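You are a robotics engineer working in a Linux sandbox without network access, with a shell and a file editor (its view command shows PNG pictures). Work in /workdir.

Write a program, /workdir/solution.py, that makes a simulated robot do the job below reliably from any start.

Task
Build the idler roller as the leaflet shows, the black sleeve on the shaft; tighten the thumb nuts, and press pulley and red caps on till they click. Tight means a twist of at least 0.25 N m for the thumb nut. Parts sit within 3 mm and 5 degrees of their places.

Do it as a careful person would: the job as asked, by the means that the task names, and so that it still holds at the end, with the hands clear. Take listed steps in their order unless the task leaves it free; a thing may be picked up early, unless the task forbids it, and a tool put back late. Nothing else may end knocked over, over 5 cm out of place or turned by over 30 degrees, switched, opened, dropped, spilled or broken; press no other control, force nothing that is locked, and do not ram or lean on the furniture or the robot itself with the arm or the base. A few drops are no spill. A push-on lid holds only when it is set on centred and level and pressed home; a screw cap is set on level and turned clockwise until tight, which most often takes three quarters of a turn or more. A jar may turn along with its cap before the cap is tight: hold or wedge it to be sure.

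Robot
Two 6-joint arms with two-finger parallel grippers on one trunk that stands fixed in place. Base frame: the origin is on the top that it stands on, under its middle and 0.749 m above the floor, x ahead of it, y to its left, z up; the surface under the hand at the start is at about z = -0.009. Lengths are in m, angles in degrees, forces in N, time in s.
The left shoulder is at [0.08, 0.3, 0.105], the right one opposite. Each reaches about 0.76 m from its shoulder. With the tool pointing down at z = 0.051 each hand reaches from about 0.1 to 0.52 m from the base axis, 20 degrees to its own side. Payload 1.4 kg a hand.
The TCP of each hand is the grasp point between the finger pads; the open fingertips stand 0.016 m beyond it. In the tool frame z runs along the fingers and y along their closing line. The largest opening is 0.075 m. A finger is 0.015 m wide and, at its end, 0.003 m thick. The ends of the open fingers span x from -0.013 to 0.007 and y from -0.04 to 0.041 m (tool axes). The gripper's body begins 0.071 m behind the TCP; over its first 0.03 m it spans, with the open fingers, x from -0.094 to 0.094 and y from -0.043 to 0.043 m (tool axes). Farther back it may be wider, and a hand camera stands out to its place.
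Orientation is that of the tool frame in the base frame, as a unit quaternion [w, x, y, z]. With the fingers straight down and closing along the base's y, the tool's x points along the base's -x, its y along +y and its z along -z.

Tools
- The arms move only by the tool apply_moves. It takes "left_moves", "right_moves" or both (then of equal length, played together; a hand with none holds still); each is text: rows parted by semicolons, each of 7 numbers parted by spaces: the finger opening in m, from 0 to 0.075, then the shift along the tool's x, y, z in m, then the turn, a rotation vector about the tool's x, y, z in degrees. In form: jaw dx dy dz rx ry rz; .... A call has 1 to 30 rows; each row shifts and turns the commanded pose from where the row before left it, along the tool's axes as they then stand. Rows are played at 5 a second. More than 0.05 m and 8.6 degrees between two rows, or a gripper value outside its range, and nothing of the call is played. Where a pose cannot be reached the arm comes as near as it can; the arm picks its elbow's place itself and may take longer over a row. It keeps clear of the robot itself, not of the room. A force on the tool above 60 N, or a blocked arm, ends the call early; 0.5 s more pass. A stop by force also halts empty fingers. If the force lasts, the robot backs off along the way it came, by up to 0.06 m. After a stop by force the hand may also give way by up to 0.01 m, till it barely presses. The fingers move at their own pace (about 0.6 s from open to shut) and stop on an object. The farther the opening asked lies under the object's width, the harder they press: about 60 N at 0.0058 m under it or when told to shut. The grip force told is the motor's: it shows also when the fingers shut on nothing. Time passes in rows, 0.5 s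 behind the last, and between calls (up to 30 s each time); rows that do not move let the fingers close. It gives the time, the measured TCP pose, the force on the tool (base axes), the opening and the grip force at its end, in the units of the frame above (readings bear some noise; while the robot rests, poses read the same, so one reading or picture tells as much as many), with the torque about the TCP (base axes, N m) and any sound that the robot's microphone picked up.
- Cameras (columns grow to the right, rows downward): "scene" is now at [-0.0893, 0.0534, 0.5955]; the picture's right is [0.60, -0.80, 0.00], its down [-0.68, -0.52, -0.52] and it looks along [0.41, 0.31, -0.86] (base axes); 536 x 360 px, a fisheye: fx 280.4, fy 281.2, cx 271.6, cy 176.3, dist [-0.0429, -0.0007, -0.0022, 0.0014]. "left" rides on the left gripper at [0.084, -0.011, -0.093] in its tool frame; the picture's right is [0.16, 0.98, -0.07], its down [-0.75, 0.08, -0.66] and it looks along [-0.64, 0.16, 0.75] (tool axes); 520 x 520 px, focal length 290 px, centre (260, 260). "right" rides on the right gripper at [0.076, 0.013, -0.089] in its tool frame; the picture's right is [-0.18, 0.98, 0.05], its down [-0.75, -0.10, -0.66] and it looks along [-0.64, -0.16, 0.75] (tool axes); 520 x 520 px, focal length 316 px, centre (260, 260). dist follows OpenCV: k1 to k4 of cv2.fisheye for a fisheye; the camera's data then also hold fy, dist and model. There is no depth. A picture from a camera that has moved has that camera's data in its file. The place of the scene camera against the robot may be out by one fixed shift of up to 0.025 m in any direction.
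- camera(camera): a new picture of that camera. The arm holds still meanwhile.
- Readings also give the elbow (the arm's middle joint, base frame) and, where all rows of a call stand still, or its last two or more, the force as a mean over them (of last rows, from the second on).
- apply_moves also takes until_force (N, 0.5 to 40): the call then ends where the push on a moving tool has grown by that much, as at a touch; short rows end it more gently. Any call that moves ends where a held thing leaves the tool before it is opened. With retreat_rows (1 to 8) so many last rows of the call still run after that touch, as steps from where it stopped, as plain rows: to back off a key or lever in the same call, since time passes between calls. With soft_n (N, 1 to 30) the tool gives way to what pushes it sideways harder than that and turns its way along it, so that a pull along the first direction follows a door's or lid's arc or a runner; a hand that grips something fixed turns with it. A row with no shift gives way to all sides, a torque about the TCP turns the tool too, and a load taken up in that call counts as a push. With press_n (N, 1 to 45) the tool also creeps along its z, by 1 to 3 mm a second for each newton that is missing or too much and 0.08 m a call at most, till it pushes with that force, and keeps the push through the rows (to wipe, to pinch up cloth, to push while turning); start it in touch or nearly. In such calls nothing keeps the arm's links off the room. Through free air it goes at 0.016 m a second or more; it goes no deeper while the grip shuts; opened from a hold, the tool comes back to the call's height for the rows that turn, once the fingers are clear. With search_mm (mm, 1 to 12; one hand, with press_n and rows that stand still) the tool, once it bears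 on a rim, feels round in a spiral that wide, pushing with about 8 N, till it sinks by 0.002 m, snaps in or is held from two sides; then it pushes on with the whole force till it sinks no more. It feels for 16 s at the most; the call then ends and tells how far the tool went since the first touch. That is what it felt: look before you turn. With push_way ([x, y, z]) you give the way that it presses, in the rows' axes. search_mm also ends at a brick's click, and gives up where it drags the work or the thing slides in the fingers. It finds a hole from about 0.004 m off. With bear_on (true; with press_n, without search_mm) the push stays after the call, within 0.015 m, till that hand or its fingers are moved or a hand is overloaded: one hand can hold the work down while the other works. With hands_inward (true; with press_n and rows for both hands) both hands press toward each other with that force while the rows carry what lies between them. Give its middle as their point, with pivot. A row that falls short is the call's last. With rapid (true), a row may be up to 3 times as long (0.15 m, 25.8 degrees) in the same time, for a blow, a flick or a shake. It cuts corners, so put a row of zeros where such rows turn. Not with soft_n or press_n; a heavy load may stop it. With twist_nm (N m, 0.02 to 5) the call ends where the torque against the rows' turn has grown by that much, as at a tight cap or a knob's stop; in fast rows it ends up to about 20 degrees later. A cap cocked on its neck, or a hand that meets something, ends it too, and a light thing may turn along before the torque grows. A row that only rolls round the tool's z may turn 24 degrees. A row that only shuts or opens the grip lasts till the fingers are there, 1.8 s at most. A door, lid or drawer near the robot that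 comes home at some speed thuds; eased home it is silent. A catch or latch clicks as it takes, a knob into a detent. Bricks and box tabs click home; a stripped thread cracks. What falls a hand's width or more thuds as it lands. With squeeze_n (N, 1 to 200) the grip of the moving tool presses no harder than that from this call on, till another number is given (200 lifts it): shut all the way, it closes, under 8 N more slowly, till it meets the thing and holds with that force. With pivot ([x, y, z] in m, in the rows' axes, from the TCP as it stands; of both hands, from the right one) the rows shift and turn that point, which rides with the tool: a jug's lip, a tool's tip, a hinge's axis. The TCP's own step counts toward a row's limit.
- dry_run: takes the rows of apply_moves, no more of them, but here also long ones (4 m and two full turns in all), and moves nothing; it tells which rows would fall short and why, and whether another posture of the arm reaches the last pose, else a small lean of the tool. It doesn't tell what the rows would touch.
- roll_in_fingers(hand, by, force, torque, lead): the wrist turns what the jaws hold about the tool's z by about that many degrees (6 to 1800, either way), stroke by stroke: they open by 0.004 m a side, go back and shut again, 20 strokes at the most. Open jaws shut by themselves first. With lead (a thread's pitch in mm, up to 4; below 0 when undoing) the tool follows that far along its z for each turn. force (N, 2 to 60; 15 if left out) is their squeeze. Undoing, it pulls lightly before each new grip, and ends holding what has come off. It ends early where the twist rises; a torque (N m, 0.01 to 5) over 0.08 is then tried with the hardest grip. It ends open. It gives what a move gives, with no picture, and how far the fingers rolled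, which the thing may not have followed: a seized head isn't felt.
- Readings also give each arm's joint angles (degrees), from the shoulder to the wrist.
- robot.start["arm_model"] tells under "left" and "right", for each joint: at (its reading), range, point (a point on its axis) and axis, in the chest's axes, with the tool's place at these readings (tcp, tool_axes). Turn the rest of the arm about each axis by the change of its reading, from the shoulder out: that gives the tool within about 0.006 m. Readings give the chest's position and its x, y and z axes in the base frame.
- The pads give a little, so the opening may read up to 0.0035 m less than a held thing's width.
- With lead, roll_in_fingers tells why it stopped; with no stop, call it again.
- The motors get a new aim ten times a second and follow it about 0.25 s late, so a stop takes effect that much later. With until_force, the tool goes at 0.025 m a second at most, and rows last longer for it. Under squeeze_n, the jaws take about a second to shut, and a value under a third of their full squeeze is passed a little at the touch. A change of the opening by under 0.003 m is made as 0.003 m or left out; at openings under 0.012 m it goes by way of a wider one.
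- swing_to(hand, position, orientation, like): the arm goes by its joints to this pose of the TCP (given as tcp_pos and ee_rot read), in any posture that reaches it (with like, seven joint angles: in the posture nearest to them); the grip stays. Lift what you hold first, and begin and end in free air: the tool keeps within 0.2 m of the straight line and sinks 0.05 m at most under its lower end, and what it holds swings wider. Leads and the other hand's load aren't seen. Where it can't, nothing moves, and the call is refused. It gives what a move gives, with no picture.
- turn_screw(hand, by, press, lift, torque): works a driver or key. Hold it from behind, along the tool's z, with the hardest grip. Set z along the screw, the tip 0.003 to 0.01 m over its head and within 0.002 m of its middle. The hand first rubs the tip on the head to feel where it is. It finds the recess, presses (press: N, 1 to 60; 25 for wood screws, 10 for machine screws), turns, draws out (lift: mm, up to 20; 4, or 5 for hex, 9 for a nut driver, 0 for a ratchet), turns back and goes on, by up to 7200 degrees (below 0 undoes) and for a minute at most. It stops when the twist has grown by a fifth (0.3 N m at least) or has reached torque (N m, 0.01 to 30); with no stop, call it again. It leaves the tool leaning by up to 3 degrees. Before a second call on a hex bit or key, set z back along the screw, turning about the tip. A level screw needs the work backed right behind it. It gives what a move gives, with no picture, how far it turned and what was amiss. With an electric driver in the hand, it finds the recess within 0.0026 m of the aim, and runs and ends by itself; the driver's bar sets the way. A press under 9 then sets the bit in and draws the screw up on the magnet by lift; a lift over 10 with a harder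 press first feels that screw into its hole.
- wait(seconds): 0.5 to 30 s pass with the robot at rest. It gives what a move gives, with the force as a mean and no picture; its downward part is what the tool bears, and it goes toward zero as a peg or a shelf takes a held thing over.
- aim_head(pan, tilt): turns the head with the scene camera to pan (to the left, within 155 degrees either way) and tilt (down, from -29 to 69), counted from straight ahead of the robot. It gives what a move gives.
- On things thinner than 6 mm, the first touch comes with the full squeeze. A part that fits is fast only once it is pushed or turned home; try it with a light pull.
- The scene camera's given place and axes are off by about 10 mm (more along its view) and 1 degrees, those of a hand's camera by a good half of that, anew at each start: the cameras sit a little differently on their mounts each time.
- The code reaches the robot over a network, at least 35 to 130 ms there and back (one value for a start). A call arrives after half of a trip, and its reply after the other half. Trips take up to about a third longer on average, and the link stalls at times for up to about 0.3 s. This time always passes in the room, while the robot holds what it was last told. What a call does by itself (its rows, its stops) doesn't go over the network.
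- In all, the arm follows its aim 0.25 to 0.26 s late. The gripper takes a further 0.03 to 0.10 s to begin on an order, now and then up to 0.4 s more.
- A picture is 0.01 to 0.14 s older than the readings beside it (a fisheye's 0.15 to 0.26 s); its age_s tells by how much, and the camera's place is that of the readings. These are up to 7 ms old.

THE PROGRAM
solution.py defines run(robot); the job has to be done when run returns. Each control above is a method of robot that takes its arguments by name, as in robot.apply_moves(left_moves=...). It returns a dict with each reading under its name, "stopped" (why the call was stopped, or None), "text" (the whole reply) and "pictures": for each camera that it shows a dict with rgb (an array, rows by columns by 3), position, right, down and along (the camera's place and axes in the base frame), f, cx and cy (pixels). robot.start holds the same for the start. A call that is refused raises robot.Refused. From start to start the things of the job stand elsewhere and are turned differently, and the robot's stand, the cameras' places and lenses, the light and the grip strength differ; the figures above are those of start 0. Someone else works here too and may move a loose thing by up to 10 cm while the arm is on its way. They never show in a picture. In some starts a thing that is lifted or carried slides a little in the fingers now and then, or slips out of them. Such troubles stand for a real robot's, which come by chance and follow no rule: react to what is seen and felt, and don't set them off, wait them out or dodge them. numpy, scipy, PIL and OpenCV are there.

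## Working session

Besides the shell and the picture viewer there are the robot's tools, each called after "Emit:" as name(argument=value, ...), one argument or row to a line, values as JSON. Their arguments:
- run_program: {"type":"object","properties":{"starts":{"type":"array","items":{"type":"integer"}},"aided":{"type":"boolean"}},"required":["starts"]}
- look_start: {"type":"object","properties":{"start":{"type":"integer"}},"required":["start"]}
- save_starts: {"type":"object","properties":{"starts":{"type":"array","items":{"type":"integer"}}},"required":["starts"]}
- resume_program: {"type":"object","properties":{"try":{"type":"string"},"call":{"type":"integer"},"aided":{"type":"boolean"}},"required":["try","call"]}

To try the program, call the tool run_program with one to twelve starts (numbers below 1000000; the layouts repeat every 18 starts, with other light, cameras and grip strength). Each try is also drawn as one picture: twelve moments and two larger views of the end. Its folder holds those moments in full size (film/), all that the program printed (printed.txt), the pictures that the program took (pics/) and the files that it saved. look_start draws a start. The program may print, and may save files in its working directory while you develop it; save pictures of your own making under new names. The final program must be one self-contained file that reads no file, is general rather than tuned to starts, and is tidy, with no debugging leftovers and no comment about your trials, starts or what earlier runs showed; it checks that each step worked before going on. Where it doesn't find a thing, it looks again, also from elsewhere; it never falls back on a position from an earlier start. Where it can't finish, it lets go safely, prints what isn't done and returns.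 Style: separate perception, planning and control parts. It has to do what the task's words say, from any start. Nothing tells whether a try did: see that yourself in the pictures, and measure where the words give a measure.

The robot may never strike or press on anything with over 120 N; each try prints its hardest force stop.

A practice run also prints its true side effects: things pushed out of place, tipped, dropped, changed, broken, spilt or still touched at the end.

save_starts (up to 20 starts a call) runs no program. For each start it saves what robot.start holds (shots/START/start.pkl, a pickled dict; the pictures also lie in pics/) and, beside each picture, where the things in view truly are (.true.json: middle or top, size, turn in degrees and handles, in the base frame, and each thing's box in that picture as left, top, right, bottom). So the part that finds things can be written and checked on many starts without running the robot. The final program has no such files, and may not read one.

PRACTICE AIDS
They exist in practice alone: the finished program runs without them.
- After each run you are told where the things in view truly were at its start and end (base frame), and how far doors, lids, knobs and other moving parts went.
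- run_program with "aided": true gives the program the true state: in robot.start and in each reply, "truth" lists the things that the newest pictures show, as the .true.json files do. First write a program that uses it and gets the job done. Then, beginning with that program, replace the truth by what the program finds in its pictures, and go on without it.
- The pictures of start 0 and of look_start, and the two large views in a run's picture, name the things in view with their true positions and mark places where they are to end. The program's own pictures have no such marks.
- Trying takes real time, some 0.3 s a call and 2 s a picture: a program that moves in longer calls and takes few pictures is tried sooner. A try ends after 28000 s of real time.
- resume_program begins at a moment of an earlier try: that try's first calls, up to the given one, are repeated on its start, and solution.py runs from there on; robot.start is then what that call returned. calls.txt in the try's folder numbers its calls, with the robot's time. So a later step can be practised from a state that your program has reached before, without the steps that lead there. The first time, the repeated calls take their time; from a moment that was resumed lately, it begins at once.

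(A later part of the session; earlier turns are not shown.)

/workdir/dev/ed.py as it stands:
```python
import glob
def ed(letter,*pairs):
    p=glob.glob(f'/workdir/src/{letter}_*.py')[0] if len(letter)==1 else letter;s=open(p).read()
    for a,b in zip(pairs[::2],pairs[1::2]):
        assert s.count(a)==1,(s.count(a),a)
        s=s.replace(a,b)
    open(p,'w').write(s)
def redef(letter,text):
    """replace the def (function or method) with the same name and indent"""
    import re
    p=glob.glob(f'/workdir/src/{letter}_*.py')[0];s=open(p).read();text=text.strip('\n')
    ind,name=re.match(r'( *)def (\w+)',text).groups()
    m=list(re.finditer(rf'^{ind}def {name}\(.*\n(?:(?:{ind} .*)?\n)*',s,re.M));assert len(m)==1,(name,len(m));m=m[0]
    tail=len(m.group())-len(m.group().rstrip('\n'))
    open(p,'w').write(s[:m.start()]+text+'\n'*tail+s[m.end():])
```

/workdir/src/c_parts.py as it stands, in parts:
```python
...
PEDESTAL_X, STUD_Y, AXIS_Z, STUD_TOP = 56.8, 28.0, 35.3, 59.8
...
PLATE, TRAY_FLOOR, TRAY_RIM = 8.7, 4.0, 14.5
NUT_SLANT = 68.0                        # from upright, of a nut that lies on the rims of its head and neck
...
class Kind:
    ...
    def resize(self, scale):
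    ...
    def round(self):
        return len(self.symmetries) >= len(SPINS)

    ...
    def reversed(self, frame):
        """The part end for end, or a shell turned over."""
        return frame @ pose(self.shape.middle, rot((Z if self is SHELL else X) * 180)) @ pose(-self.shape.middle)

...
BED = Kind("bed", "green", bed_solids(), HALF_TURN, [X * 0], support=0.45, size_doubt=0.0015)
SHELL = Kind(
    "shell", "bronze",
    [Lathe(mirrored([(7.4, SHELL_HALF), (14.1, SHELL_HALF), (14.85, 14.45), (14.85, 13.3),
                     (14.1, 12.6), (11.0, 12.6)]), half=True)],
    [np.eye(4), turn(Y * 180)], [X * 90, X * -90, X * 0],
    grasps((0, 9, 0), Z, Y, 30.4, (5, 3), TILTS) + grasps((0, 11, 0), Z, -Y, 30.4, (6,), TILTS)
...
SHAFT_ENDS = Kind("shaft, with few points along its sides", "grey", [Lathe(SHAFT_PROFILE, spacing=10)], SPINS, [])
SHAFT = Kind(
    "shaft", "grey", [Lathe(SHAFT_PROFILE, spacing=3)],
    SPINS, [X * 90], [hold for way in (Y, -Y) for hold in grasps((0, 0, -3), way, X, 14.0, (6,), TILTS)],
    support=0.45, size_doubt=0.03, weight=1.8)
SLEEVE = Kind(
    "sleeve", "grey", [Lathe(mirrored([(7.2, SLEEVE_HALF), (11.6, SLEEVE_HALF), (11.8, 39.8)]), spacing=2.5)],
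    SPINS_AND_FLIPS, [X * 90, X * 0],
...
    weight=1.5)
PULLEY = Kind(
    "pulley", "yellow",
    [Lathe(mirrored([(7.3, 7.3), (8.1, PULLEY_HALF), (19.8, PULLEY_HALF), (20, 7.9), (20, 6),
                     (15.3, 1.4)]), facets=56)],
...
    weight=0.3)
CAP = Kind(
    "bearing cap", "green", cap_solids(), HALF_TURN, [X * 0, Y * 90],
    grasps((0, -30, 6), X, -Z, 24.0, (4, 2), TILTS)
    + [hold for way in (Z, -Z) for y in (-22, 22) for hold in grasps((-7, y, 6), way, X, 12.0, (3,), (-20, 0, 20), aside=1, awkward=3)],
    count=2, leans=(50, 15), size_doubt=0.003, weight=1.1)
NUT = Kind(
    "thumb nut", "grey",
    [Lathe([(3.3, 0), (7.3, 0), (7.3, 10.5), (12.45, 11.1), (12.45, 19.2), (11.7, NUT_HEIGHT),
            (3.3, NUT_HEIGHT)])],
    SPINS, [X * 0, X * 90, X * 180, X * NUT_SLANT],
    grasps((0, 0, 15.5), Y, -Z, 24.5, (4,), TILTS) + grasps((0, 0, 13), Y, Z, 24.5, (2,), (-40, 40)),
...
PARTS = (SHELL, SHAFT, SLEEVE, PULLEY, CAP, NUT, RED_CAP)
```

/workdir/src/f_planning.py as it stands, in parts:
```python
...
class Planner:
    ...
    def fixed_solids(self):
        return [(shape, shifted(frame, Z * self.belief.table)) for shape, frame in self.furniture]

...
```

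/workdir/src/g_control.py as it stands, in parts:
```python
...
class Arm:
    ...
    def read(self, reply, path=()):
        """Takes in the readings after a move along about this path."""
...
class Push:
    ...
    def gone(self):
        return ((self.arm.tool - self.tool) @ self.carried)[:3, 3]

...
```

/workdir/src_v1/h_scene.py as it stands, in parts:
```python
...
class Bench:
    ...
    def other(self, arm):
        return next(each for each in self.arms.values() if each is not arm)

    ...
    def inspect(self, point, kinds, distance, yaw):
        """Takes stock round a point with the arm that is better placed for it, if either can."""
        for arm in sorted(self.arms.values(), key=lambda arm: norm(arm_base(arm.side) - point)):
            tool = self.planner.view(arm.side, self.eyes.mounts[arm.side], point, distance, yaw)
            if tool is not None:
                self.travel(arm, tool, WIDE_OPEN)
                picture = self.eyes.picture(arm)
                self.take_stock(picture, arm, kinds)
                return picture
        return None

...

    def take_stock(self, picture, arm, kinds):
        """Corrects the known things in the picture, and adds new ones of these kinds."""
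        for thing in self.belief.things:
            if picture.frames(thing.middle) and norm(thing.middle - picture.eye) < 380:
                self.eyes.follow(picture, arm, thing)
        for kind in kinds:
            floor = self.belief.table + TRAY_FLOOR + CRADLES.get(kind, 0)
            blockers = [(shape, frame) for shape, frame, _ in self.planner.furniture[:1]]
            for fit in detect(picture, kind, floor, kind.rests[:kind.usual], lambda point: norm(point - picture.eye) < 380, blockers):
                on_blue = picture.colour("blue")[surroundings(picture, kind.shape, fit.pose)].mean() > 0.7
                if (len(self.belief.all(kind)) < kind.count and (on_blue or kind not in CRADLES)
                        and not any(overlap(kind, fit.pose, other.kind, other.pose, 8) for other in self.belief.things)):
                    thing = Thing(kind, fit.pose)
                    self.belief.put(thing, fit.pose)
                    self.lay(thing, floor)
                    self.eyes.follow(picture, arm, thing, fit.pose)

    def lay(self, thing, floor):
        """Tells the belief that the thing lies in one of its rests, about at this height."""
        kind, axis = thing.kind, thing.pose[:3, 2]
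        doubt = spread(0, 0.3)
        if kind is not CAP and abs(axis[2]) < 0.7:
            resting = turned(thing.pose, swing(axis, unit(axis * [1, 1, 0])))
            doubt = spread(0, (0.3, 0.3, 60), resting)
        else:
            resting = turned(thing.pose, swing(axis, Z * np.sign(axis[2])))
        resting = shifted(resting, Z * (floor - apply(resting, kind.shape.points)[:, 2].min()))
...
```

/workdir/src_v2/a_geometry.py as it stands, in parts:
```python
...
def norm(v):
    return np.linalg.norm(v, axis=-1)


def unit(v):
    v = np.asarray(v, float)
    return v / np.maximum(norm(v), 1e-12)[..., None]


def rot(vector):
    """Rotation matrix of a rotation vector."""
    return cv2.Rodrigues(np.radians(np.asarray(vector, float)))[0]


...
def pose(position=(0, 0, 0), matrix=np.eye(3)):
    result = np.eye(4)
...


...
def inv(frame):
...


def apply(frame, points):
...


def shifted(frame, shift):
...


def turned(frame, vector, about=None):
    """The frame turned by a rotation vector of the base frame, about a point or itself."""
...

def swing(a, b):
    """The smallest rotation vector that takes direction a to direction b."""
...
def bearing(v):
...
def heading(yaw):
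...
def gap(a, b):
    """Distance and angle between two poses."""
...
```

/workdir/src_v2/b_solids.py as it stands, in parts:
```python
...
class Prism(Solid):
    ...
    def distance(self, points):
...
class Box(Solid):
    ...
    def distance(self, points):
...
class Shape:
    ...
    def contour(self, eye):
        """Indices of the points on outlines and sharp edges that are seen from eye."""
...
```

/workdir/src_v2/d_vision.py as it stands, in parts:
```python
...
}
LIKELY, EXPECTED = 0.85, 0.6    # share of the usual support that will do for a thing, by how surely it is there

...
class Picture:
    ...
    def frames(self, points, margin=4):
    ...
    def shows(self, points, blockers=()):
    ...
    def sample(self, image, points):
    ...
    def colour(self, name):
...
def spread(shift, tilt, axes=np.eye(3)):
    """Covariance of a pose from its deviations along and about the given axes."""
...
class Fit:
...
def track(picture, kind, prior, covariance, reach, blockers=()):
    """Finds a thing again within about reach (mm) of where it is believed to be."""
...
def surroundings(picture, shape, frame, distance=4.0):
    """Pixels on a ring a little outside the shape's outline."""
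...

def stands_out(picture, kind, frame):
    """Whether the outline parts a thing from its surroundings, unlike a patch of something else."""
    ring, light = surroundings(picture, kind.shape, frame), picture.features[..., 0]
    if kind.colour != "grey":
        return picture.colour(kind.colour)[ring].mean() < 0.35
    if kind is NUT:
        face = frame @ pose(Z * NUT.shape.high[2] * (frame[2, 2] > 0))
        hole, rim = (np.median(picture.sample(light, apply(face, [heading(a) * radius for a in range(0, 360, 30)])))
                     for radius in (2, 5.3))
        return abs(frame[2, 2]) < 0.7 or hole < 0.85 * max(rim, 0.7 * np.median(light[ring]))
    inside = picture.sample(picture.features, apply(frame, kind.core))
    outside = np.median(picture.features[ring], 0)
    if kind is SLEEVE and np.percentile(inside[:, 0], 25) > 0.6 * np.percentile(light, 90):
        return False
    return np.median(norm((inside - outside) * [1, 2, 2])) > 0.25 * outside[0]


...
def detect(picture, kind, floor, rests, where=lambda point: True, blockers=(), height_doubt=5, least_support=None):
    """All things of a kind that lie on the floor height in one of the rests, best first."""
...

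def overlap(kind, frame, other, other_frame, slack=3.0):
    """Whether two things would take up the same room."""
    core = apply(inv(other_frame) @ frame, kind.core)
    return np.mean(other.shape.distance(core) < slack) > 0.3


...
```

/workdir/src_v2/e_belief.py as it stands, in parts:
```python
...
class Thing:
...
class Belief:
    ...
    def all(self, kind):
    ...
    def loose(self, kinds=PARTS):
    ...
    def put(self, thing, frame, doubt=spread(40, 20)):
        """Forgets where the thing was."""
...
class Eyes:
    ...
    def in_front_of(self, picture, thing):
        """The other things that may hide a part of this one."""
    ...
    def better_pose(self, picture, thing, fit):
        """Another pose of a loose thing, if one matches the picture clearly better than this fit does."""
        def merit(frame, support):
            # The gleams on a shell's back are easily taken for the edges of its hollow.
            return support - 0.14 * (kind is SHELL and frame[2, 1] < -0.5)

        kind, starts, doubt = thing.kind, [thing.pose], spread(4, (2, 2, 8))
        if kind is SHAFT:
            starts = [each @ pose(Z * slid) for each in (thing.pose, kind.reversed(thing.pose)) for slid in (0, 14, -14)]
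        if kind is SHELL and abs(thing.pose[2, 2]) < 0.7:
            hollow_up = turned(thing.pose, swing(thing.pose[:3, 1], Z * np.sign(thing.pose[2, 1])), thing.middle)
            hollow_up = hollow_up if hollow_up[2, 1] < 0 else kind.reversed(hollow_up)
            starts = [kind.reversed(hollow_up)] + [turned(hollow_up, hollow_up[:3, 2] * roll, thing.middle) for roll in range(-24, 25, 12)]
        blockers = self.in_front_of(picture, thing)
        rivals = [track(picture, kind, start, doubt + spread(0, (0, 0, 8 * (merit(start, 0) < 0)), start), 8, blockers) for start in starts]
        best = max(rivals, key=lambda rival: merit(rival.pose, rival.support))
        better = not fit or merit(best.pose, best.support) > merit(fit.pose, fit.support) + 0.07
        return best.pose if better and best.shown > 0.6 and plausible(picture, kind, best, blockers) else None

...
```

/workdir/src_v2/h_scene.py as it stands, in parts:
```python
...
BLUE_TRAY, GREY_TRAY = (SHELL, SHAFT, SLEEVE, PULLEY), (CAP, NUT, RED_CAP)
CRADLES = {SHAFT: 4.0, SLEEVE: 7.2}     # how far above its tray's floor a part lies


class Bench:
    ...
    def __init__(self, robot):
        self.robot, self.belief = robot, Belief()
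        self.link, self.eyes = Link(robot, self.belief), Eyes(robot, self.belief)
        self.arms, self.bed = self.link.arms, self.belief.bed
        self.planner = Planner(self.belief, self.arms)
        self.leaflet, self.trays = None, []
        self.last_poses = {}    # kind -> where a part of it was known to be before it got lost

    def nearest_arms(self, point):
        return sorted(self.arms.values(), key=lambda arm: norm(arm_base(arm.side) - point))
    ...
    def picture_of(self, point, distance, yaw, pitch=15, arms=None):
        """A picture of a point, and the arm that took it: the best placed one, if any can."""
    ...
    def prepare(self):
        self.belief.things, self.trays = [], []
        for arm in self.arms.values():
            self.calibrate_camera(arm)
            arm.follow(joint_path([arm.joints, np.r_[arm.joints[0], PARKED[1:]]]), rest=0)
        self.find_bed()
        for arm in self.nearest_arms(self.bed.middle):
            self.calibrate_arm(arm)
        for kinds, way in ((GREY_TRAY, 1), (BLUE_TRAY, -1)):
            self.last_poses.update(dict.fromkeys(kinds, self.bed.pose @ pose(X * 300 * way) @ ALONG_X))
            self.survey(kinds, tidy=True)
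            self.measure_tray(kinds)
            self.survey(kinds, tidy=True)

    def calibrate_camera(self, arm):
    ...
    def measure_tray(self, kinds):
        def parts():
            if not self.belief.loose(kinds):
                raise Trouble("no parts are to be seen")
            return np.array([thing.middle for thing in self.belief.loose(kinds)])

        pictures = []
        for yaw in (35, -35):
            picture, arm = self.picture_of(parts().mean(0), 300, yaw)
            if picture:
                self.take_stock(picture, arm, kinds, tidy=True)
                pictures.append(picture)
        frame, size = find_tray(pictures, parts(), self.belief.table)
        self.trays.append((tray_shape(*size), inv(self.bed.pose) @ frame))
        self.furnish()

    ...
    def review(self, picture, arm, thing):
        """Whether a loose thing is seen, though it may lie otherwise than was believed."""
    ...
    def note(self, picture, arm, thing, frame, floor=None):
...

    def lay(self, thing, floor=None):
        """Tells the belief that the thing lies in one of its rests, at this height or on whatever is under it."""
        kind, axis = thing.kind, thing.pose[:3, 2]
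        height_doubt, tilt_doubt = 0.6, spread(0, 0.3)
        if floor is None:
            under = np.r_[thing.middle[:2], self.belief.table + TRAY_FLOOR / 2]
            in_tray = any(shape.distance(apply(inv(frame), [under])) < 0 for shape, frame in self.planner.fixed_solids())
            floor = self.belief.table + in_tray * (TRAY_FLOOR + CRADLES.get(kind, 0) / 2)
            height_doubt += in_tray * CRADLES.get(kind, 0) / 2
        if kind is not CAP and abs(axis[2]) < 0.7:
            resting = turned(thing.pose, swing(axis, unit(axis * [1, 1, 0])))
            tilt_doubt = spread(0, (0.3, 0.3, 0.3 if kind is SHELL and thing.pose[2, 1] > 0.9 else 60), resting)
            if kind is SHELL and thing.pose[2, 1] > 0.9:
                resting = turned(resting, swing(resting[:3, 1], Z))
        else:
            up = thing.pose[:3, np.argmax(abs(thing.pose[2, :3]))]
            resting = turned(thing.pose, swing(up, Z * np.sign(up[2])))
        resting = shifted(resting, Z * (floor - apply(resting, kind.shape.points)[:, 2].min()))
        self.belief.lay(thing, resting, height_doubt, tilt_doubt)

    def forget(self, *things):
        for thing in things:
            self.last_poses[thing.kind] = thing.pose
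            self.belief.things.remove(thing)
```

```bash
cd /workdir; for f in runs/0[45][094]*/log.txt; do awk '/== STEP 3 /{a=1} /== STEP 4 /{a=0} a&&/ lower /' $f | sed 's/  */ /g' | cut -d' ' -f5-; done | tr '\n' ' '; cat > /tmp/e2.py <<'E'
exec(open('/workdir/dev/ed.py').read())
ed('d','''        return abs(frame[2, 2]) < 0.7 or hole < 0.85 * max(rim, 0.7 * np.median(light[ring]))
''','''        return knurled(picture, frame) if abs(frame[2, 2]) < 0.7 else hole < 0.85 * max(rim, 0.7 * np.median(light[ring]))
''','''def stands_out(picture''','''def knurled(picture, frame):
    """Whether the side of a nut's head shows its ridges."""
    facing = bearing(apply(inv(frame), picture.eye))
    side = np.array([heading(facing + aside) * 12.4 + Z * 15 for aside in np.arange(-52, 53, 7.5)])
    light = picture.sample(picture.features[..., 0], apply(frame, side * NUT.shape.scale))
    return np.median(abs(np.diff(light, 2))) > 0.06 * light.mean()


def stands_out(picture''','''def overlap(kind''','''def reconcile(views, kind, guesses):
    """The fit that suits some views best, each a picture and its blockers; the thing lies about as guessed, or the other way round."""
    model = SHAFT_ENDS.resize(kind.shape.scale) if kind is SHAFT else kind

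    def fitted(guess):
        fits = [Fit(guess, spread(5, 8))]
        for picture, blockers in views * 2:
            fits.append(track(picture, model, fits[-1].pose, fits[-1].covariance + spread(1.5, 1), 6, blockers))
        supports, shown = np.array([(fit.support, fit.shown) for fit in fits[-len(views):]]).T
        return Fit(fits[-1].pose, fits[-1].covariance, supports @ shown / max(shown.sum(), 0.5 * len(views)), shown.mean())

    guesses = guesses + [kind.reversed(guess) for guess in guesses if kind not in (SLEEVE, PULLEY)]
    best = max((fitted(guess @ pose(Z * slid)) for guess in guesses for slid in ((0, 8, -8) if kind is SHAFT else (0,))),
               key=lambda fit: fit.support)
    middle = apply(best.pose, kind.shape.middle)
    leaning = max((fitted(turned(best.pose, heading(yaw) * 22, middle)) for yaw in range(0, 360, 45)), key=lambda fit: fit.support)
    return leaning if leaning.support > best.support + 0.04 else best


def overlap(kind''')
ed('e','''            starts = [each @ pose(Z * slid) for each in (thing.pose, kind.reversed(thing.pose)) for slid in (0, 14, -14)]
''','''            starts = [thing.pose @ pose(Z * slid) for slid in (0, 14, -14)]
''')
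ed('h','''        self.last_poses = {}    # kind -> where a part of it was known to be before it got lost
''','''        self.last_poses = {}    # kind -> where a part of it was known to be before it got lost
        self.unseen = {}        # kind -> for each of the SPOTS, the chance that a part there was overlooked since
''','''# how far above its tray's floor a part lies
''','''# how far above its tray's floor a part lies
SPOTS = np.array([(x, y, 0) for x in range(40, 760, 25) for y in range(-800, 801, 25)], float)
''','''            self.survey(kinds, tidy=True)
            self.measure_tray(kinds)
            self.survey(kinds, tidy=True)
''','''            self.survey(kinds)
            self.measure_tray(kinds)
            self.survey(kinds)
''','self.take_stock(picture, arm, kinds, tidy=True)','self.take_stock(picture, arm, kinds)')
redef('h','''
    def survey(self, kinds):
        """Looks over a tray till all parts of these kinds are found."""
        lookouts = self.lookouts(kinds, np.ones(len(SPOTS)), tidy=True)
        while self.missing(kinds) and (lookout := next(lookouts, None)):
            self.take_stock(*lookout, self.missing(kinds))

    def missing(self, kinds):
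        return [kind for kind in kinds if len(self.belief.all(kind)) < kind.count]

    def lookouts(self, kinds, unseen, tidy=False):
        """Pictures, with the arms that took them, of where parts of these kinds most likely are. Tidy parts lie together."""
        spots = SPOTS + Z * self.belief.table
        near = cdist(spots, spots) < 85
        for shape, frame in self.planner.fixed_solids()[:2]:
            unseen[shape.distance(apply(inv(frame), spots + Z * 5)) < 10] = 0
        for attempt in range(14):
            around = [self.last_poses[kinds[0]][:3, 3]] + [thing.middle for thing in self.belief.loose(kinds) if tidy]
            chance = unseen * (1 + (norm((spots - np.mean(around, 0))[:, :2]) / 220)**2)**-4
            index = np.argmax(near @ chance)
            unseen[near[index]] *= 0.6
            picture, arm = self.picture_of(spots[index], 230, (0, 30, -30)[attempt % 3])
            if picture:
                unseen[picture.frames(spots, 40) & picture.shows(spots + Z * 12, [self.bed.solid]) & (norm(spots - picture.eye) < 280)] *= 0.3
                yield picture, arm

    def search(self, kind):
        """Looks for the parts of a kind that got lost; they may lie anyhow, on the bed too."""
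        lookouts = self.lookouts([kind], self.unseen.setdefault(kind, np.ones(len(SPOTS))))
        inspected = []
        while self.missing([kind]) and (lookout := next(lookouts, None)):
            self.check_stock(*lookout)
            for thing in self.strays(lookout[0], kind)[:3]:
                if self.missing([kind]) and not any(overlap(kind, thing.pose, kind, frame) for frame in inspected):
                    inspected.append(thing.pose)
                    self.inspect(thing)

    def strays(self, picture, kind, where=lambda point: True):
        """What looks like parts of a kind, lying anyhow, and is none of the known things; the likeliest first."""
        def within_sight(point):
            return where(point) and norm(point - picture.eye) < 340

        def on_bed(point):
            return within_sight(point) and BED.shape.distance(apply(inv(self.bed.pose), [point]))[0] < 35

        levels = ((TRAY_FLOOR, within_sight), (AXIS_Z + 4, on_bed))
        fits = [fit for level, there in levels for fit in detect(
            picture, kind, self.belief.table + level, kind.rests, there, self.planner.fixed_solids()[:1], least_support=FAINT * kind.support)]
        return [Thing(kind, fit.pose, support=fit.support) for fit in sorted(fits, key=lambda fit: -fit.support)
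                if not any(overlap(kind, fit.pose, other.kind, other.pose, 4 if other.kind is kind else -1) for other in self.belief.things)]

    def inspect(self, thing):
        """Looks closely at a find from several sides, and notes it if it is really there."""
        kind, views, guesses = thing.kind, [], [thing.pose]
        for yaw in (0, 50, -50):
            picture, arm = self.picture_of(thing.middle, 165 + kind.shape.radius / 2, yaw)
            if picture:
                views.append((picture, self.eyes.in_front_of(picture, thing)))
                guesses += [stray.pose for stray in self.strays(picture, kind, lambda point: norm(point - thing.middle) < 35)[:2]]
                fit = reconcile(views, kind, guesses)
                thing.pose, thing.support = fit.pose, fit.support
                if fit.support < FAINT * kind.support and fit.shown > 0.5:
                    return
        if len(views) > 1 and thing.support > FAINT * kind.support:
            self.belief.put(thing, self.facing(kind, thing.pose, self.last_poses[kind][:3, 2]), spread(4, 5))
            shift, tilt = gap(thing.pose, self.resting(thing)[0])
            if shift < 8 and tilt < 9:
                self.lay(thing)

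    @staticmethod
    def facing(kind, frame, outward):
        """The pulley's faces look alike, but only the one that faced right in the tray can go outward."""
        return kind.reversed(frame) if kind is PULLEY and frame[:3, 2] @ outward < 0 else frame
''')
redef('h','''
    def take_stock(self, picture, arm, kinds):
        """Adds the parts of these kinds that the picture shows lying in their tray, the usual way up."""
        self.check_stock(picture, arm)
        floors = {kind: self.belief.table + TRAY_FLOOR + CRADLES.get(kind, 0) for kind in kinds}
        finds = [(fit, kind) for kind in kinds for fit in detect(
            picture, kind, floors[kind], kind.rests[:kind.usual], lambda point: norm(point - picture.eye) < 380, self.planner.fixed_solids()[:1])]
        for fit, kind in sorted(finds, key=lambda find: -find[0].support):
            if kind in CRADLES and picture.colour("blue")[surroundings(picture, kind.shape, fit.pose)].mean() < 0.6:
                continue
            rivals = [other for other in self.belief.things if overlap(kind, fit.pose, other.kind, other.pose, 8)]
            if not rivals and not self.missing([kind]):
                rivals = [min(self.belief.all(kind), key=lambda other: other.support)]
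            if all(rival is not self.bed and rival.support < fit.support - 0.12 for rival in rivals):
                self.forget(*rivals)
                frame = self.facing(kind, fit.pose, self.bed.pose[:3, 0])
                if self.missing([kind]):
                    self.note(picture, arm, Thing(kind, frame, support=fit.support), frame, floors[kind])

    def check_stock(self, picture, arm):
        """Corrects the loose things in the picture, and forgets those that are gone."""
        for thing in self.belief.loose((BED, *PARTS)):
            if picture.frames(thing.middle) and norm(thing.middle - picture.eye) < 380 and not self.review(picture, arm, thing):
                if thing is not self.bed and picture.contour(*thing.solid, self.eyes.in_front_of(picture, thing))[1] > 0.9:
                    self.forget(thing)
''')
redef('h','''
    def lay(self, thing, floor=None):
        """Tells the belief that the thing lies in one of its rests."""
        self.belief.lay(thing, *self.resting(thing, floor))

    def resting(self, thing, floor=None):
        """The nearest pose in which the thing can lie at this height or on whatever is under it, and the doubts of its height and tilt."""
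        kind, axis = thing.kind, thing.pose[:3, 2]
        height_doubt, tilt_doubt = 0.6, spread(0, 0.3)
        if floor is None:
            under = np.r_[thing.middle[:2], self.belief.table + 3]
            on_bed, *in_trays = [shape.distance(apply(inv(frame), [under]))[0] < 0 for shape, frame in [self.bed.solid, *self.planner.fixed_solids()]]
            cradle = any(in_trays) * CRADLES.get(kind, 0) / 2
            floor = self.belief.table + (PLATE * self.belief.scale if on_bed else any(in_trays) * TRAY_FLOOR + cradle)
            height_doubt += cradle
        if kind is not CAP and abs(axis[2]) < 0.7:
            slant = NUT_SLANT if kind is NUT and axis[2] > 0.19 else 90
            resting = turned(thing.pose, swing(axis, rot(unit(np.cross(Z, axis)) * slant) @ Z))
            tilt_doubt = spread(0, (0.3, 0.3, 0.3 if kind is SHELL and thing.pose[2, 1] > 0.9 else 60), resting)
            if kind is SHELL and thing.pose[2, 1] > 0.9:
                resting = turned(resting, swing(resting[:3, 1], Z))
        else:
            up = thing.pose[:3, np.argmax(abs(thing.pose[2, :3]))]
            resting = turned(thing.pose, swing(up, Z * np.sign(up[2])))
        return shifted(resting, Z * (floor - apply(resting, kind.shape.points)[:, 2].min())), height_doubt, tilt_doubt
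''')
redef('h','''
    def forget(self, *things):
        for thing in things:
            self.belief.things.remove(thing)
            if thing.support:
                self.last_poses[thing.kind] = thing.pose
                self.unseen.pop(thing.kind, None)
''')
ed('d','''LIKELY, EXPECTED = 0.85, 0.6    # share''','''LIKELY, FAINT, EXPECTED = 0.85, 0.78, 0.6   # share''')
E
python /tmp/e2.py
```

```text
True [ 1.2 0. 0.1 0.1 -0.4 0.1] True [ 0.1 -0.7 0.3 -0.3 0. 0. ] False [ 0.1 -0.7 4. 0. -0.3 0.2] False [ 0.6 -0.1 4.3 0.2 -0.2 0.4] True [ 2.7 0.2 0.7 -0.2 -0.7 0. ] True [-0.2 0. 0. -0.1 -0.1 -0.2] True [ 1. -0.4 -0.5 -0.3 -0.5 -0.1] True [ 1.1 -0.7 0.7 -0.6 -0.7 0.1] True [-1.8 -0.9 -1.8 0.4 0.4 0.1] True [ 1.5 -0.2 1.5 -0.6 -0.7 0.3] True [ 3.4 -0. 0.5 -0.6 -0.9 -0.1] True [ 1.4 2. -1.7 0.4 0.1 -0. ] True [-0.6 -0.7 1.4 -0.1 0.2 -0.3] True [-0.8 -0.4 -0.9 -0.1 0.2 -0.2] True [-1.4 -0.5 1. -0.5 0.2 0.4] True [-0.6 0.2 0.2 0.2 -0.1 0.3] True [-0.3 -0.4 0.9 -0.1 0.2 0.4] True [-0.9 -0.3 0.3 -0.5 0.2 0.3] False [ 4.9 -1.2 3.4 -0.9 -0.7 -0.8] True [-1.9 -0.2 -0. 0.3 0.4 0.2] True [ 1.3 0.1 0.1 -0.2 -0.3 0.2] True [-0. -0.8 -1.5 -0.2 0. -0.2] True [ 1.3 -1.1 0.8 -0.6 -0.5 0.1] True [-1. 0. -0.6 -0. 0.5 0.1] True [-2. -1. -1.4 -0.6 0.7 -0.2] True [ 1. -0.9 0.3 -0.7 -0.6 0.4] True [-0.6 -0.3 0.7 0.1 -0.2 0.6] True [-0.3 -0.9 2.8 -0.2 0.2 -0.2] True [ 4.3 -0.8 0.4 -0.7 -1.5 0.5] True [ 1.8 1. 1.6 0. -0.7 -0. ] True [ 0.6 -0.3 -0.7 -0.2 0.3 -0.3] False [ 0.3 -0.9 4.3 -0.2 0. 0.1] True [-0. -0.4 -0.4 -0.1 0.1 0. ] True [-1.8 -0.6 0.3 -0.4 0.3 0.2] True [-0.1 -0.6 0.3 -0.4 0.4 -0. ] True [ 0.6 -0.2 0.9 -0.2 -0.3 0.3] True [ 1. 0.2 -0.9 -0.4 -0.2 0.1] True [ 0.4 -0.2 0.3 -0.1 -0.1 -0. ] True [ 0.4 -1.6 -0.3 -0.4 0.3 -0.3] 
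```

```bash
cd /workdir && wc -l src/* && cat src/a_*.py src/c_*.py
```

```text
   174 src/a_geometry.py
   205 src/b_solids.py
   176 src/c_parts.py
   475 src/d_vision.py
   286 src/e_belief.py
   330 src/f_planning.py
   261 src/g_control.py
   292 src/h_scene.py
   250 src/i_handling.py
   356 src/j_job.py
  2805 total
"""Builds the idler roller with two arms, guided by the hand cameras.

Lengths are in mm and angles in degrees; poses are 4 x 4 matrices in the base frame.
The file has five parts: models, perception, planning, control and the job.
"""
import contextlib
import functools
import itertools
import re
from collections.abc import Callable
from dataclasses import dataclass

import cv2
import numpy as np
from numpy.lib.stride_tricks import sliding_window_view
from scipy.linalg import block_diag
from scipy.spatial.distance import cdist
from scipy.spatial.transform import Rotation

cv2.setNumThreads(1)


class Trouble(Exception):
    """A step did not work."""


class NoWay(Trouble):
    """An arm cannot get to where it should go, and has not set out."""


# ======================================================================================
# Models: geometry
# ======================================================================================

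X, Y, Z = np.eye(3)


def norm(v):
    return np.linalg.norm(v, axis=-1)


def unit(v):
    v = np.asarray(v, float)
    return v / np.maximum(norm(v), 1e-12)[..., None]


def rot(vector):
    """Rotation matrix of a rotation vector."""
    return cv2.Rodrigues(np.radians(np.asarray(vector, float)))[0]


def rotvec(matrix):
    return Rotation.from_matrix(matrix[:3, :3]).as_rotvec(degrees=True)


def pose(position=(0, 0, 0), matrix=np.eye(3)):
    result = np.eye(4)
    result[:3, :3], result[:3, 3] = matrix, position
    return result


def turn(vector):
    return pose(matrix=rot(vector))


def inv(frame):
    return pose(-frame[:3, :3].T @ frame[:3, 3], frame[:3, :3].T)


def apply(frame, points):
    return np.asarray(points, float) @ frame[:3, :3].T + frame[:3, 3]


def shifted(frame, shift):
    return pose(frame[:3, 3] + shift, frame[:3, :3])


def turned(frame, vector, about=None):
    """The frame turned by a rotation vector of the base frame, about a point or itself."""
    about = frame[:3, 3] if about is None else np.asarray(about)
    return pose(about, rot(vector)) @ shifted(frame, -about)


def swing(a, b):
    """The smallest rotation vector that takes direction a to direction b."""
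    axis = np.cross(a, b)
    return unit(axis) * np.degrees(np.arctan2(norm(axis), np.dot(a, b)))


def angle(a, b):
    return np.degrees(np.arccos(np.clip(unit(a) @ unit(b), -1, 1)))


def bearing(v):
    return np.degrees(np.arctan2(v[1], v[0]))


def heading(yaw):
    return rot(Z * yaw)[:, 0]


def gap(a, b):
    """Distance and angle between two poses."""
    cosine = (np.sum(a[:3, :3] * b[:3, :3]) - 1) / 2
    return norm(a[:3, 3] - b[:3, 3]), np.degrees(np.arccos(np.clip(cosine, -1, 1)))


def way_in(frame, shift):
    """Poses on a straight way that begins this shift away from the frame and ends at it."""
    return [shifted(frame, shift * share) for share in (1, 0.3, 0)]


def line(a, b, step, turn_step=6.0):
    """Poses on the straight way from a (left out) to b."""
    shift, vector = b[:3, 3] - a[:3, 3], rotvec(b @ inv(a))
    count = max(1, int(np.ceil(max(norm(shift) / step, norm(vector) / turn_step))))
    return [shifted(turned(a, vector * k / count), shift * k / count) for k in range(1, count + 1)]


# ======================================================================================
# Models: the arms
# ======================================================================================

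SIDES = {"left": 1, "right": -1}
OPPOSITE = {"left": "right", "right": "left"}
DOWN = np.diag([-1.0, 1.0, -1.0])
JOINT_LOW = np.array([-148, -88, -88, -178, -88, -118.0])
JOINT_HIGH = np.array([148, 118, 85, -2, 88, 118.0])
JOINT_AXES = (Z, Y, Y, Y, X, Z)
LINKS = ((0, 0, 0), (20, 0, 0), (0, 0, 264), (245, 0, 60), (0, 0, -74), (0, 0, 0))
WRIST_TO_TOOL = pose((-44, 0, -166.3), DOWN)


def arm_base(side):
    return np.array([60.0, 300.0 * SIDES[side], 105.0])


def link_frames(side, joints):
    frames, frame = [], pose(arm_base(side))
    for link, axis, value in zip(LINKS, JOINT_AXES, joints):
        frame = frame @ pose(link, rot(axis * value))
        frames.append(frame)
    return frames


def forward(side, joints):
    return link_frames(side, joints)[-1] @ WRIST_TO_TOOL


def jacobian(side, joints, point):
    """Shift of a point on the hand, and turn of the hand, for a degree of each joint."""
    frames = link_frames(side, joints)
    axes = np.array([frame[:3, :3] @ axis for frame, axis in zip(frames, JOINT_AXES)])
    levers = point - np.array([frame[:3, 3] for frame in frames])
    return np.hstack([np.radians(np.cross(axes, levers)), axes]).T


def inverse(side, tools):
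    """Joint angles for a tool pose, or an array of poses; not a number where out of reach."""
    x, y, z = np.moveaxis((tools @ inv(WRIST_TO_TOOL))[..., :3, 3] - arm_base(side), -1, 0)
    yaw = np.arctan2(y, x)
    a, b, c = np.moveaxis(tools[..., :3, :3] @ DOWN, (-2, -1), (0, 1))
    a, b = np.cos(yaw) * a + np.sin(yaw) * b, np.cos(yaw) * b - np.sin(yaw) * a
    pitch, lean, roll = np.arctan2(a[2], c[2]), np.arcsin(np.clip(-b[2], -1, 1)), np.arctan2(b[0], b[1])
    out = np.hypot(x, y) - LINKS[1][0] - LINKS[4][2] * np.sin(pitch)
    up = z - LINKS[4][2] * np.cos(pitch)
    upper, fore, span = norm(LINKS[2]), norm(LINKS[3]), np.hypot(out, up)
    span = np.where((span > 50) & (span < upper + fore + 5), np.minimum(span, upper + fore - 0.3), np.nan)
    shoulder = np.arctan2(out, up) - np.arccos((upper**2 + span**2 - fore**2) / (2 * upper * span))
    elbow = (np.pi - np.arccos((upper**2 + fore**2 - span**2) / (2 * upper * fore))
             - np.arctan2(LINKS[3][0], LINKS[3][2]))
    return np.degrees(np.stack([yaw, shoulder, elbow, pitch - shoulder - elbow, lean, roll], -1))


# ======================================================================================
# Models: the hand and the parts, at their nominal size
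# ======================================================================================

TIP = 15.0
FINGER_RAILS = np.array([
    [(7.0, 0.0, TIP), (8.7, 0.9, -11.2), (8.2, 3.6, -51.7), (6.2, 5.3, -63.6)],
    [(7.0, 2.8, TIP), (6.8, 7.8, -11.2), (7.3, 25.1, -51.7), (6.5, 26.0, -63.6)],
    [(-5.1, 1.2, TIP), (-26.2, 4.7, -9.0), (-49.6, 12.4, -35.0), (-79.1, 21.0, -63.0)],
    [(-5.1, 0.0, TIP), (-26.2, 0.7, -9.0), (-49.6, 2.4, -35.0), (-79.1, 6.0, -63.0)]])

PEDESTAL_X, STUD_Y, AXIS_Z, STUD_TOP = 56.8, 28.0, 35.3, 59.8
SHELL_HALF, SHAFT_HALF, HEAD, SLEEVE_HALF, PULLEY_HALF = 15.2, 83.0, 5.0, 40.0, 8.1
EAR, ARCH, NIPPLE_TOP, NUT_HEIGHT, RED_HEIGHT = 11.6, 17.4, 25.1, 20.0, 12.6
PLATE, TRAY_FLOOR, TRAY_RIM = 8.7, 4.0, 14.5
NUT_SLANT = 68.0                        # from upright, of a nut that lies on the rims of its head and neck
LEAFLET_SIZE = (210.0, 96.0, 265.0)     # half width, half depth, height


@functools.lru_cache(maxsize=64)
def hand_shape(side, opening):
    half, way = opening / 2, SIDES[side]
    fingers = [Finger((FINGER_RAILS + half * Y) * [1, sign, 1]) for sign in (1, -1)]
    plate = Prism(rectangle(-31, 6.6, way * (half - 35.6), way * (half + 23.6)), -69.8, -63.6)
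    shape = Shape(fingers + [plate, Prism(rectangle(-80, -8, -47, 47), -110, -72, spacing=20)])
    x, _, z = shape.points.T
    shape.weights *= ((x > -11) | (z > -40)) * (z > -71) * np.where(shape.sharp & (z < -55), 0.4, 1)
    return shape


def mirrored(profile):
    return profile + [(radius, -z) for radius, z in reversed(profile)]


def bed_solids():
    solids = [Prism(rectangle(-99.8, 99.8, -47.8, 47.8), 2.0, PLATE, spacing=4)]
    pedestal = ([(-38.7, 9.3), (38.7, 9.3), (38.7, AXIS_Z)] + arc((0, AXIS_Z), 11.3, 0, -180)
                + [(-38.7, AXIS_Z)])
    for x in (-PEDESTAL_X, PEDESTAL_X):
        solids.append(Prism(pedestal, x - 11.8, x + 11.8, ALONG_X, spacing=2.5))
        solids += [Lathe(rectangle(0, 2.4, AXIS_Z, STUD_TOP), pose((x, y, 0)), facets=20)
                   for y in (-STUD_Y, STUD_Y)]
    return solids


def cap_solids():
    body = ([(38.7, 0.3), (38.7, EAR)] + arc((0, 0), ARCH, 42, 138, 10)
            + [(-38.7, EAR), (-38.7, 0.3)] + arc((0, 0), 11.4, 178.5, 1.5, 12))
    nipple = [(0, ARCH - 0.2), (2.7, ARCH - 0.2), (2.7, 24.5), (2.1, NIPPLE_TOP), (0, NIPPLE_TOP)]
    holes = [Mouth(3.25, pose((0, y, EAR - 0.25))) for y in (-STUD_Y, STUD_Y)]
    return [Prism(body, -11.8, 11.8, ALONG_X), Lathe(nipple, facets=20)] + holes


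def tray_shape(length, width):
    """A tray, with its rims thickened by what their place may be off."""
    a, b, rim = length / 2 + 4, width / 2 + 4, 8
    rims = [(-a, a, -b, rim - b), (-a, a, b - rim, b), (-a, rim - a, -b, b), (a - rim, a, -b, b)]
    return Shape([Box(-a, a, -b, b, -10, TRAY_FLOOR)] + [Box(*rim, -10, TRAY_RIM) for rim in rims])


def grasps(contact, closing, approach, width, depths, tilts, aside=0.0, awkward=0):
    """Ways to hold a part: (contact point, tool pose from that point, width, awkwardness).

    The fingertips stand a depth beyond the contact, which lies aside along the tool's x.
    """
    axes = np.array([np.cross(closing, approach), closing, approach]).T
    return [(np.array(contact, float), pose(matrix=axes @ rot(Y * tilt)) @ pose((-aside, 0, depth - TIP)),
             width, awkward + rank + (tilt / 60)**2) for tilt in tilts for rank, depth in enumerate(depths)]


SPINS = [turn(Z * spin) for spin in range(0, 360, 10)]
HALF_TURN = [np.eye(4), turn(Z * 180)]
SPINS_AND_FLIPS = SPINS + [turn(X * 180) @ spin for spin in SPINS]
TILTS = range(-50, 51, 10)


@dataclass(eq=False)
class Kind:
    """A kind of part. Its rests are the turns it can lie in, the usual ones first."""

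    name: str
    colour: str
    solids: list
    symmetries: list
    rests: list
    holds: list = ()
    count: int = 1
    usual: int = 1
    leans: tuple = (15,) * 4        # by how much it may lean as it is let go, and still settle in each rest
    support: float = 0.6            # least share of its contour that shows as edges
    size_doubt: float = 0.005       # share by which its apparent size misleads about its distance
    weight: float = 0.0             # N

    def resize(self, scale):
        self.shape = shape = Shape(self.solids, scale)
        inner = np.random.default_rng(0).uniform(shape.low, shape.high, (1500, 3))
        self.core = inner[shape.distance(inner) < -0.8][:40]
        self.grasps = np.array([pose(contact * scale) @ tool for contact, tool, _, _ in self.holds])
        self.widths = np.array([width * scale for _, _, width, _ in self.holds])
        self.awkward = np.array([awkward for _, _, _, awkward in self.holds])
        return self

    @property
    def round(self):
        return len(self.symmetries) >= len(SPINS)

    def lying(self, rest, yaw, floor):
        """The pose of the part as it lies on a floor point."""
        matrix = rot(Z * yaw) @ rot(rest)
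        points = self.shape.points @ matrix.T
        return pose(floor - np.r_[(matrix @ self.shape.middle)[:2], points[:, 2].min()], matrix)

    def reversed(self, frame):
        """The part end for end, or a shell turned over."""
        return frame @ pose(self.shape.middle, rot((Z if self is SHELL else X) * 180)) @ pose(-self.shape.middle)

    def nearest(self, frame, other):
        """Of the poses that look the same as frame, the one turned most like other."""
        same = frame @ np.array(self.symmetries)
        best = same[np.argmax(np.sum(same[:, :3, :3] * other[:3, :3], (1, 2)))]
        if self.round:
            return pose(best[:3, 3], rot(swing(other[:3, 2], best[:3, 2])) @ other[:3, :3])
        return best


BED = Kind("bed", "green", bed_solids(), HALF_TURN, [X * 0], support=0.45, size_doubt=0.0015)
SHELL = Kind(
    "shell", "bronze",
    [Lathe(mirrored([(7.4, SHELL_HALF), (14.1, SHELL_HALF), (14.85, 14.45), (14.85, 13.3),
                     (14.1, 12.6), (11.0, 12.6)]), half=True)],
    [np.eye(4), turn(Y * 180)], [X * 90, X * -90, X * 0],
    grasps((0, 9, 0), Z, Y, 30.4, (5, 3), TILTS) + grasps((0, 11, 0), Z, -Y, 30.4, (6,), TILTS)
    + grasps((0, 2, 0), X, -Y, 22.0, (1.7,), (0,), aside=-1)
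    + [hold for x in (-11, 11) for hold in grasps((x, 2.5, 0), Z, Y, 30.4, (2.5,), (-20, 0, 20), aside=1, awkward=6)]
    + [hold for y in (-1, 1) for way in (X, -X)
       for hold in grasps((0, 2, 14), way, unit([0, y, -1]), 29.5, (3,), (-5, 5), awkward=8)],
    count=4, usual=2, leans=(40, 105, 12), support=0.52, weight=0.15)
SHAFT_PROFILE = [(0, -SHAFT_HALF), (10.2, -SHAFT_HALF), (10.9, 0.7 - SHAFT_HALF), (10.9, 4.3 - SHAFT_HALF),
                 (10.2, HEAD - SHAFT_HALF), (6.95, HEAD - SHAFT_HALF), (6.95, SHAFT_HALF - 1.2), (5.8, SHAFT_HALF), (0, SHAFT_HALF)]
SHAFT_ENDS = Kind("shaft, with few points along its sides", "grey", [Lathe(SHAFT_PROFILE, spacing=10)], SPINS, [])
SHAFT = Kind(
    "shaft", "grey", [Lathe(SHAFT_PROFILE, spacing=3)],
    SPINS, [X * 90], [hold for way in (Y, -Y) for hold in grasps((0, 0, -3), way, X, 14.0, (6,), TILTS)],
    support=0.45, size_doubt=0.03, weight=1.8)
SLEEVE = Kind(
    "sleeve", "grey", [Lathe(mirrored([(7.2, SLEEVE_HALF), (11.6, SLEEVE_HALF), (11.8, 39.8)]), spacing=2.5)],
    SPINS_AND_FLIPS, [X * 90, X * 0],
    [hold for z in (0, -10, -20) for hold in grasps((0, 0, z), Y, X, 24.0, (6,), (*TILTS, -35), aside=1, awkward=-0.15 * z)],
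    weight=1.5)
PULLEY = Kind(
    "pulley", "yellow",
    [Lathe(mirrored([(7.3, 7.3), (8.1, PULLEY_HALF), (19.8, PULLEY_HALF), (20, 7.9), (20, 6),
                     (15.3, 1.4)]), facets=56)],
    SPINS, [X * 90, X * 0], [hold for way in (Y, -Y) for hold in grasps((0, 0, 0), way, X, 40.0, (8, 4), TILTS, aside=-1)],
    weight=0.3)
CAP = Kind(
    "bearing cap", "green", cap_solids(), HALF_TURN, [X * 0, Y * 90],
    grasps((0, -30, 6), X, -Z, 24.0, (4, 2), TILTS)
    + [hold for way in (Z, -Z) for y in (-22, 22) for hold in grasps((-7, y, 6), way, X, 12.0, (3,), (-20, 0, 20), aside=1, awkward=3)],
    count=2, leans=(50, 15), size_doubt=0.003, weight=1.1)
NUT = Kind(
    "thumb nut", "grey",
    [Lathe([(3.3, 0), (7.3, 0), (7.3, 10.5), (12.45, 11.1), (12.45, 19.2), (11.7, NUT_HEIGHT),
            (3.3, NUT_HEIGHT)])],
    SPINS, [X * 0, X * 90, X * 180, X * NUT_SLANT],
    grasps((0, 0, 15.5), Y, -Z, 24.5, (4,), TILTS) + grasps((0, 0, 13), Y, Z, 24.5, (2,), (-40, 40)),
    count=4, size_doubt=0.03, weight=0.45)
RED_CAP = Kind(
    "red cap", "red",
    [Lathe([(0, 9), (3.1, 9), (3.1, 0.3), (7, 0), (7, 9.9), (5, RED_HEIGHT), (0, RED_HEIGHT)], facets=32)],
    SPINS, [X * 0, X * 90, X * 180],
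    grasps((0, 0, 6.5), Y, -Z, 14.0, (3.5, 2), TILTS) + grasps((0, 0, 5), Y, Z, 14.0, (2,), (-40, 40)),
    count=2, support=0.7, size_doubt=0.01)
PARTS = (SHELL, SHAFT, SLEEVE, PULLEY, CAP, NUT, RED_CAP)
```

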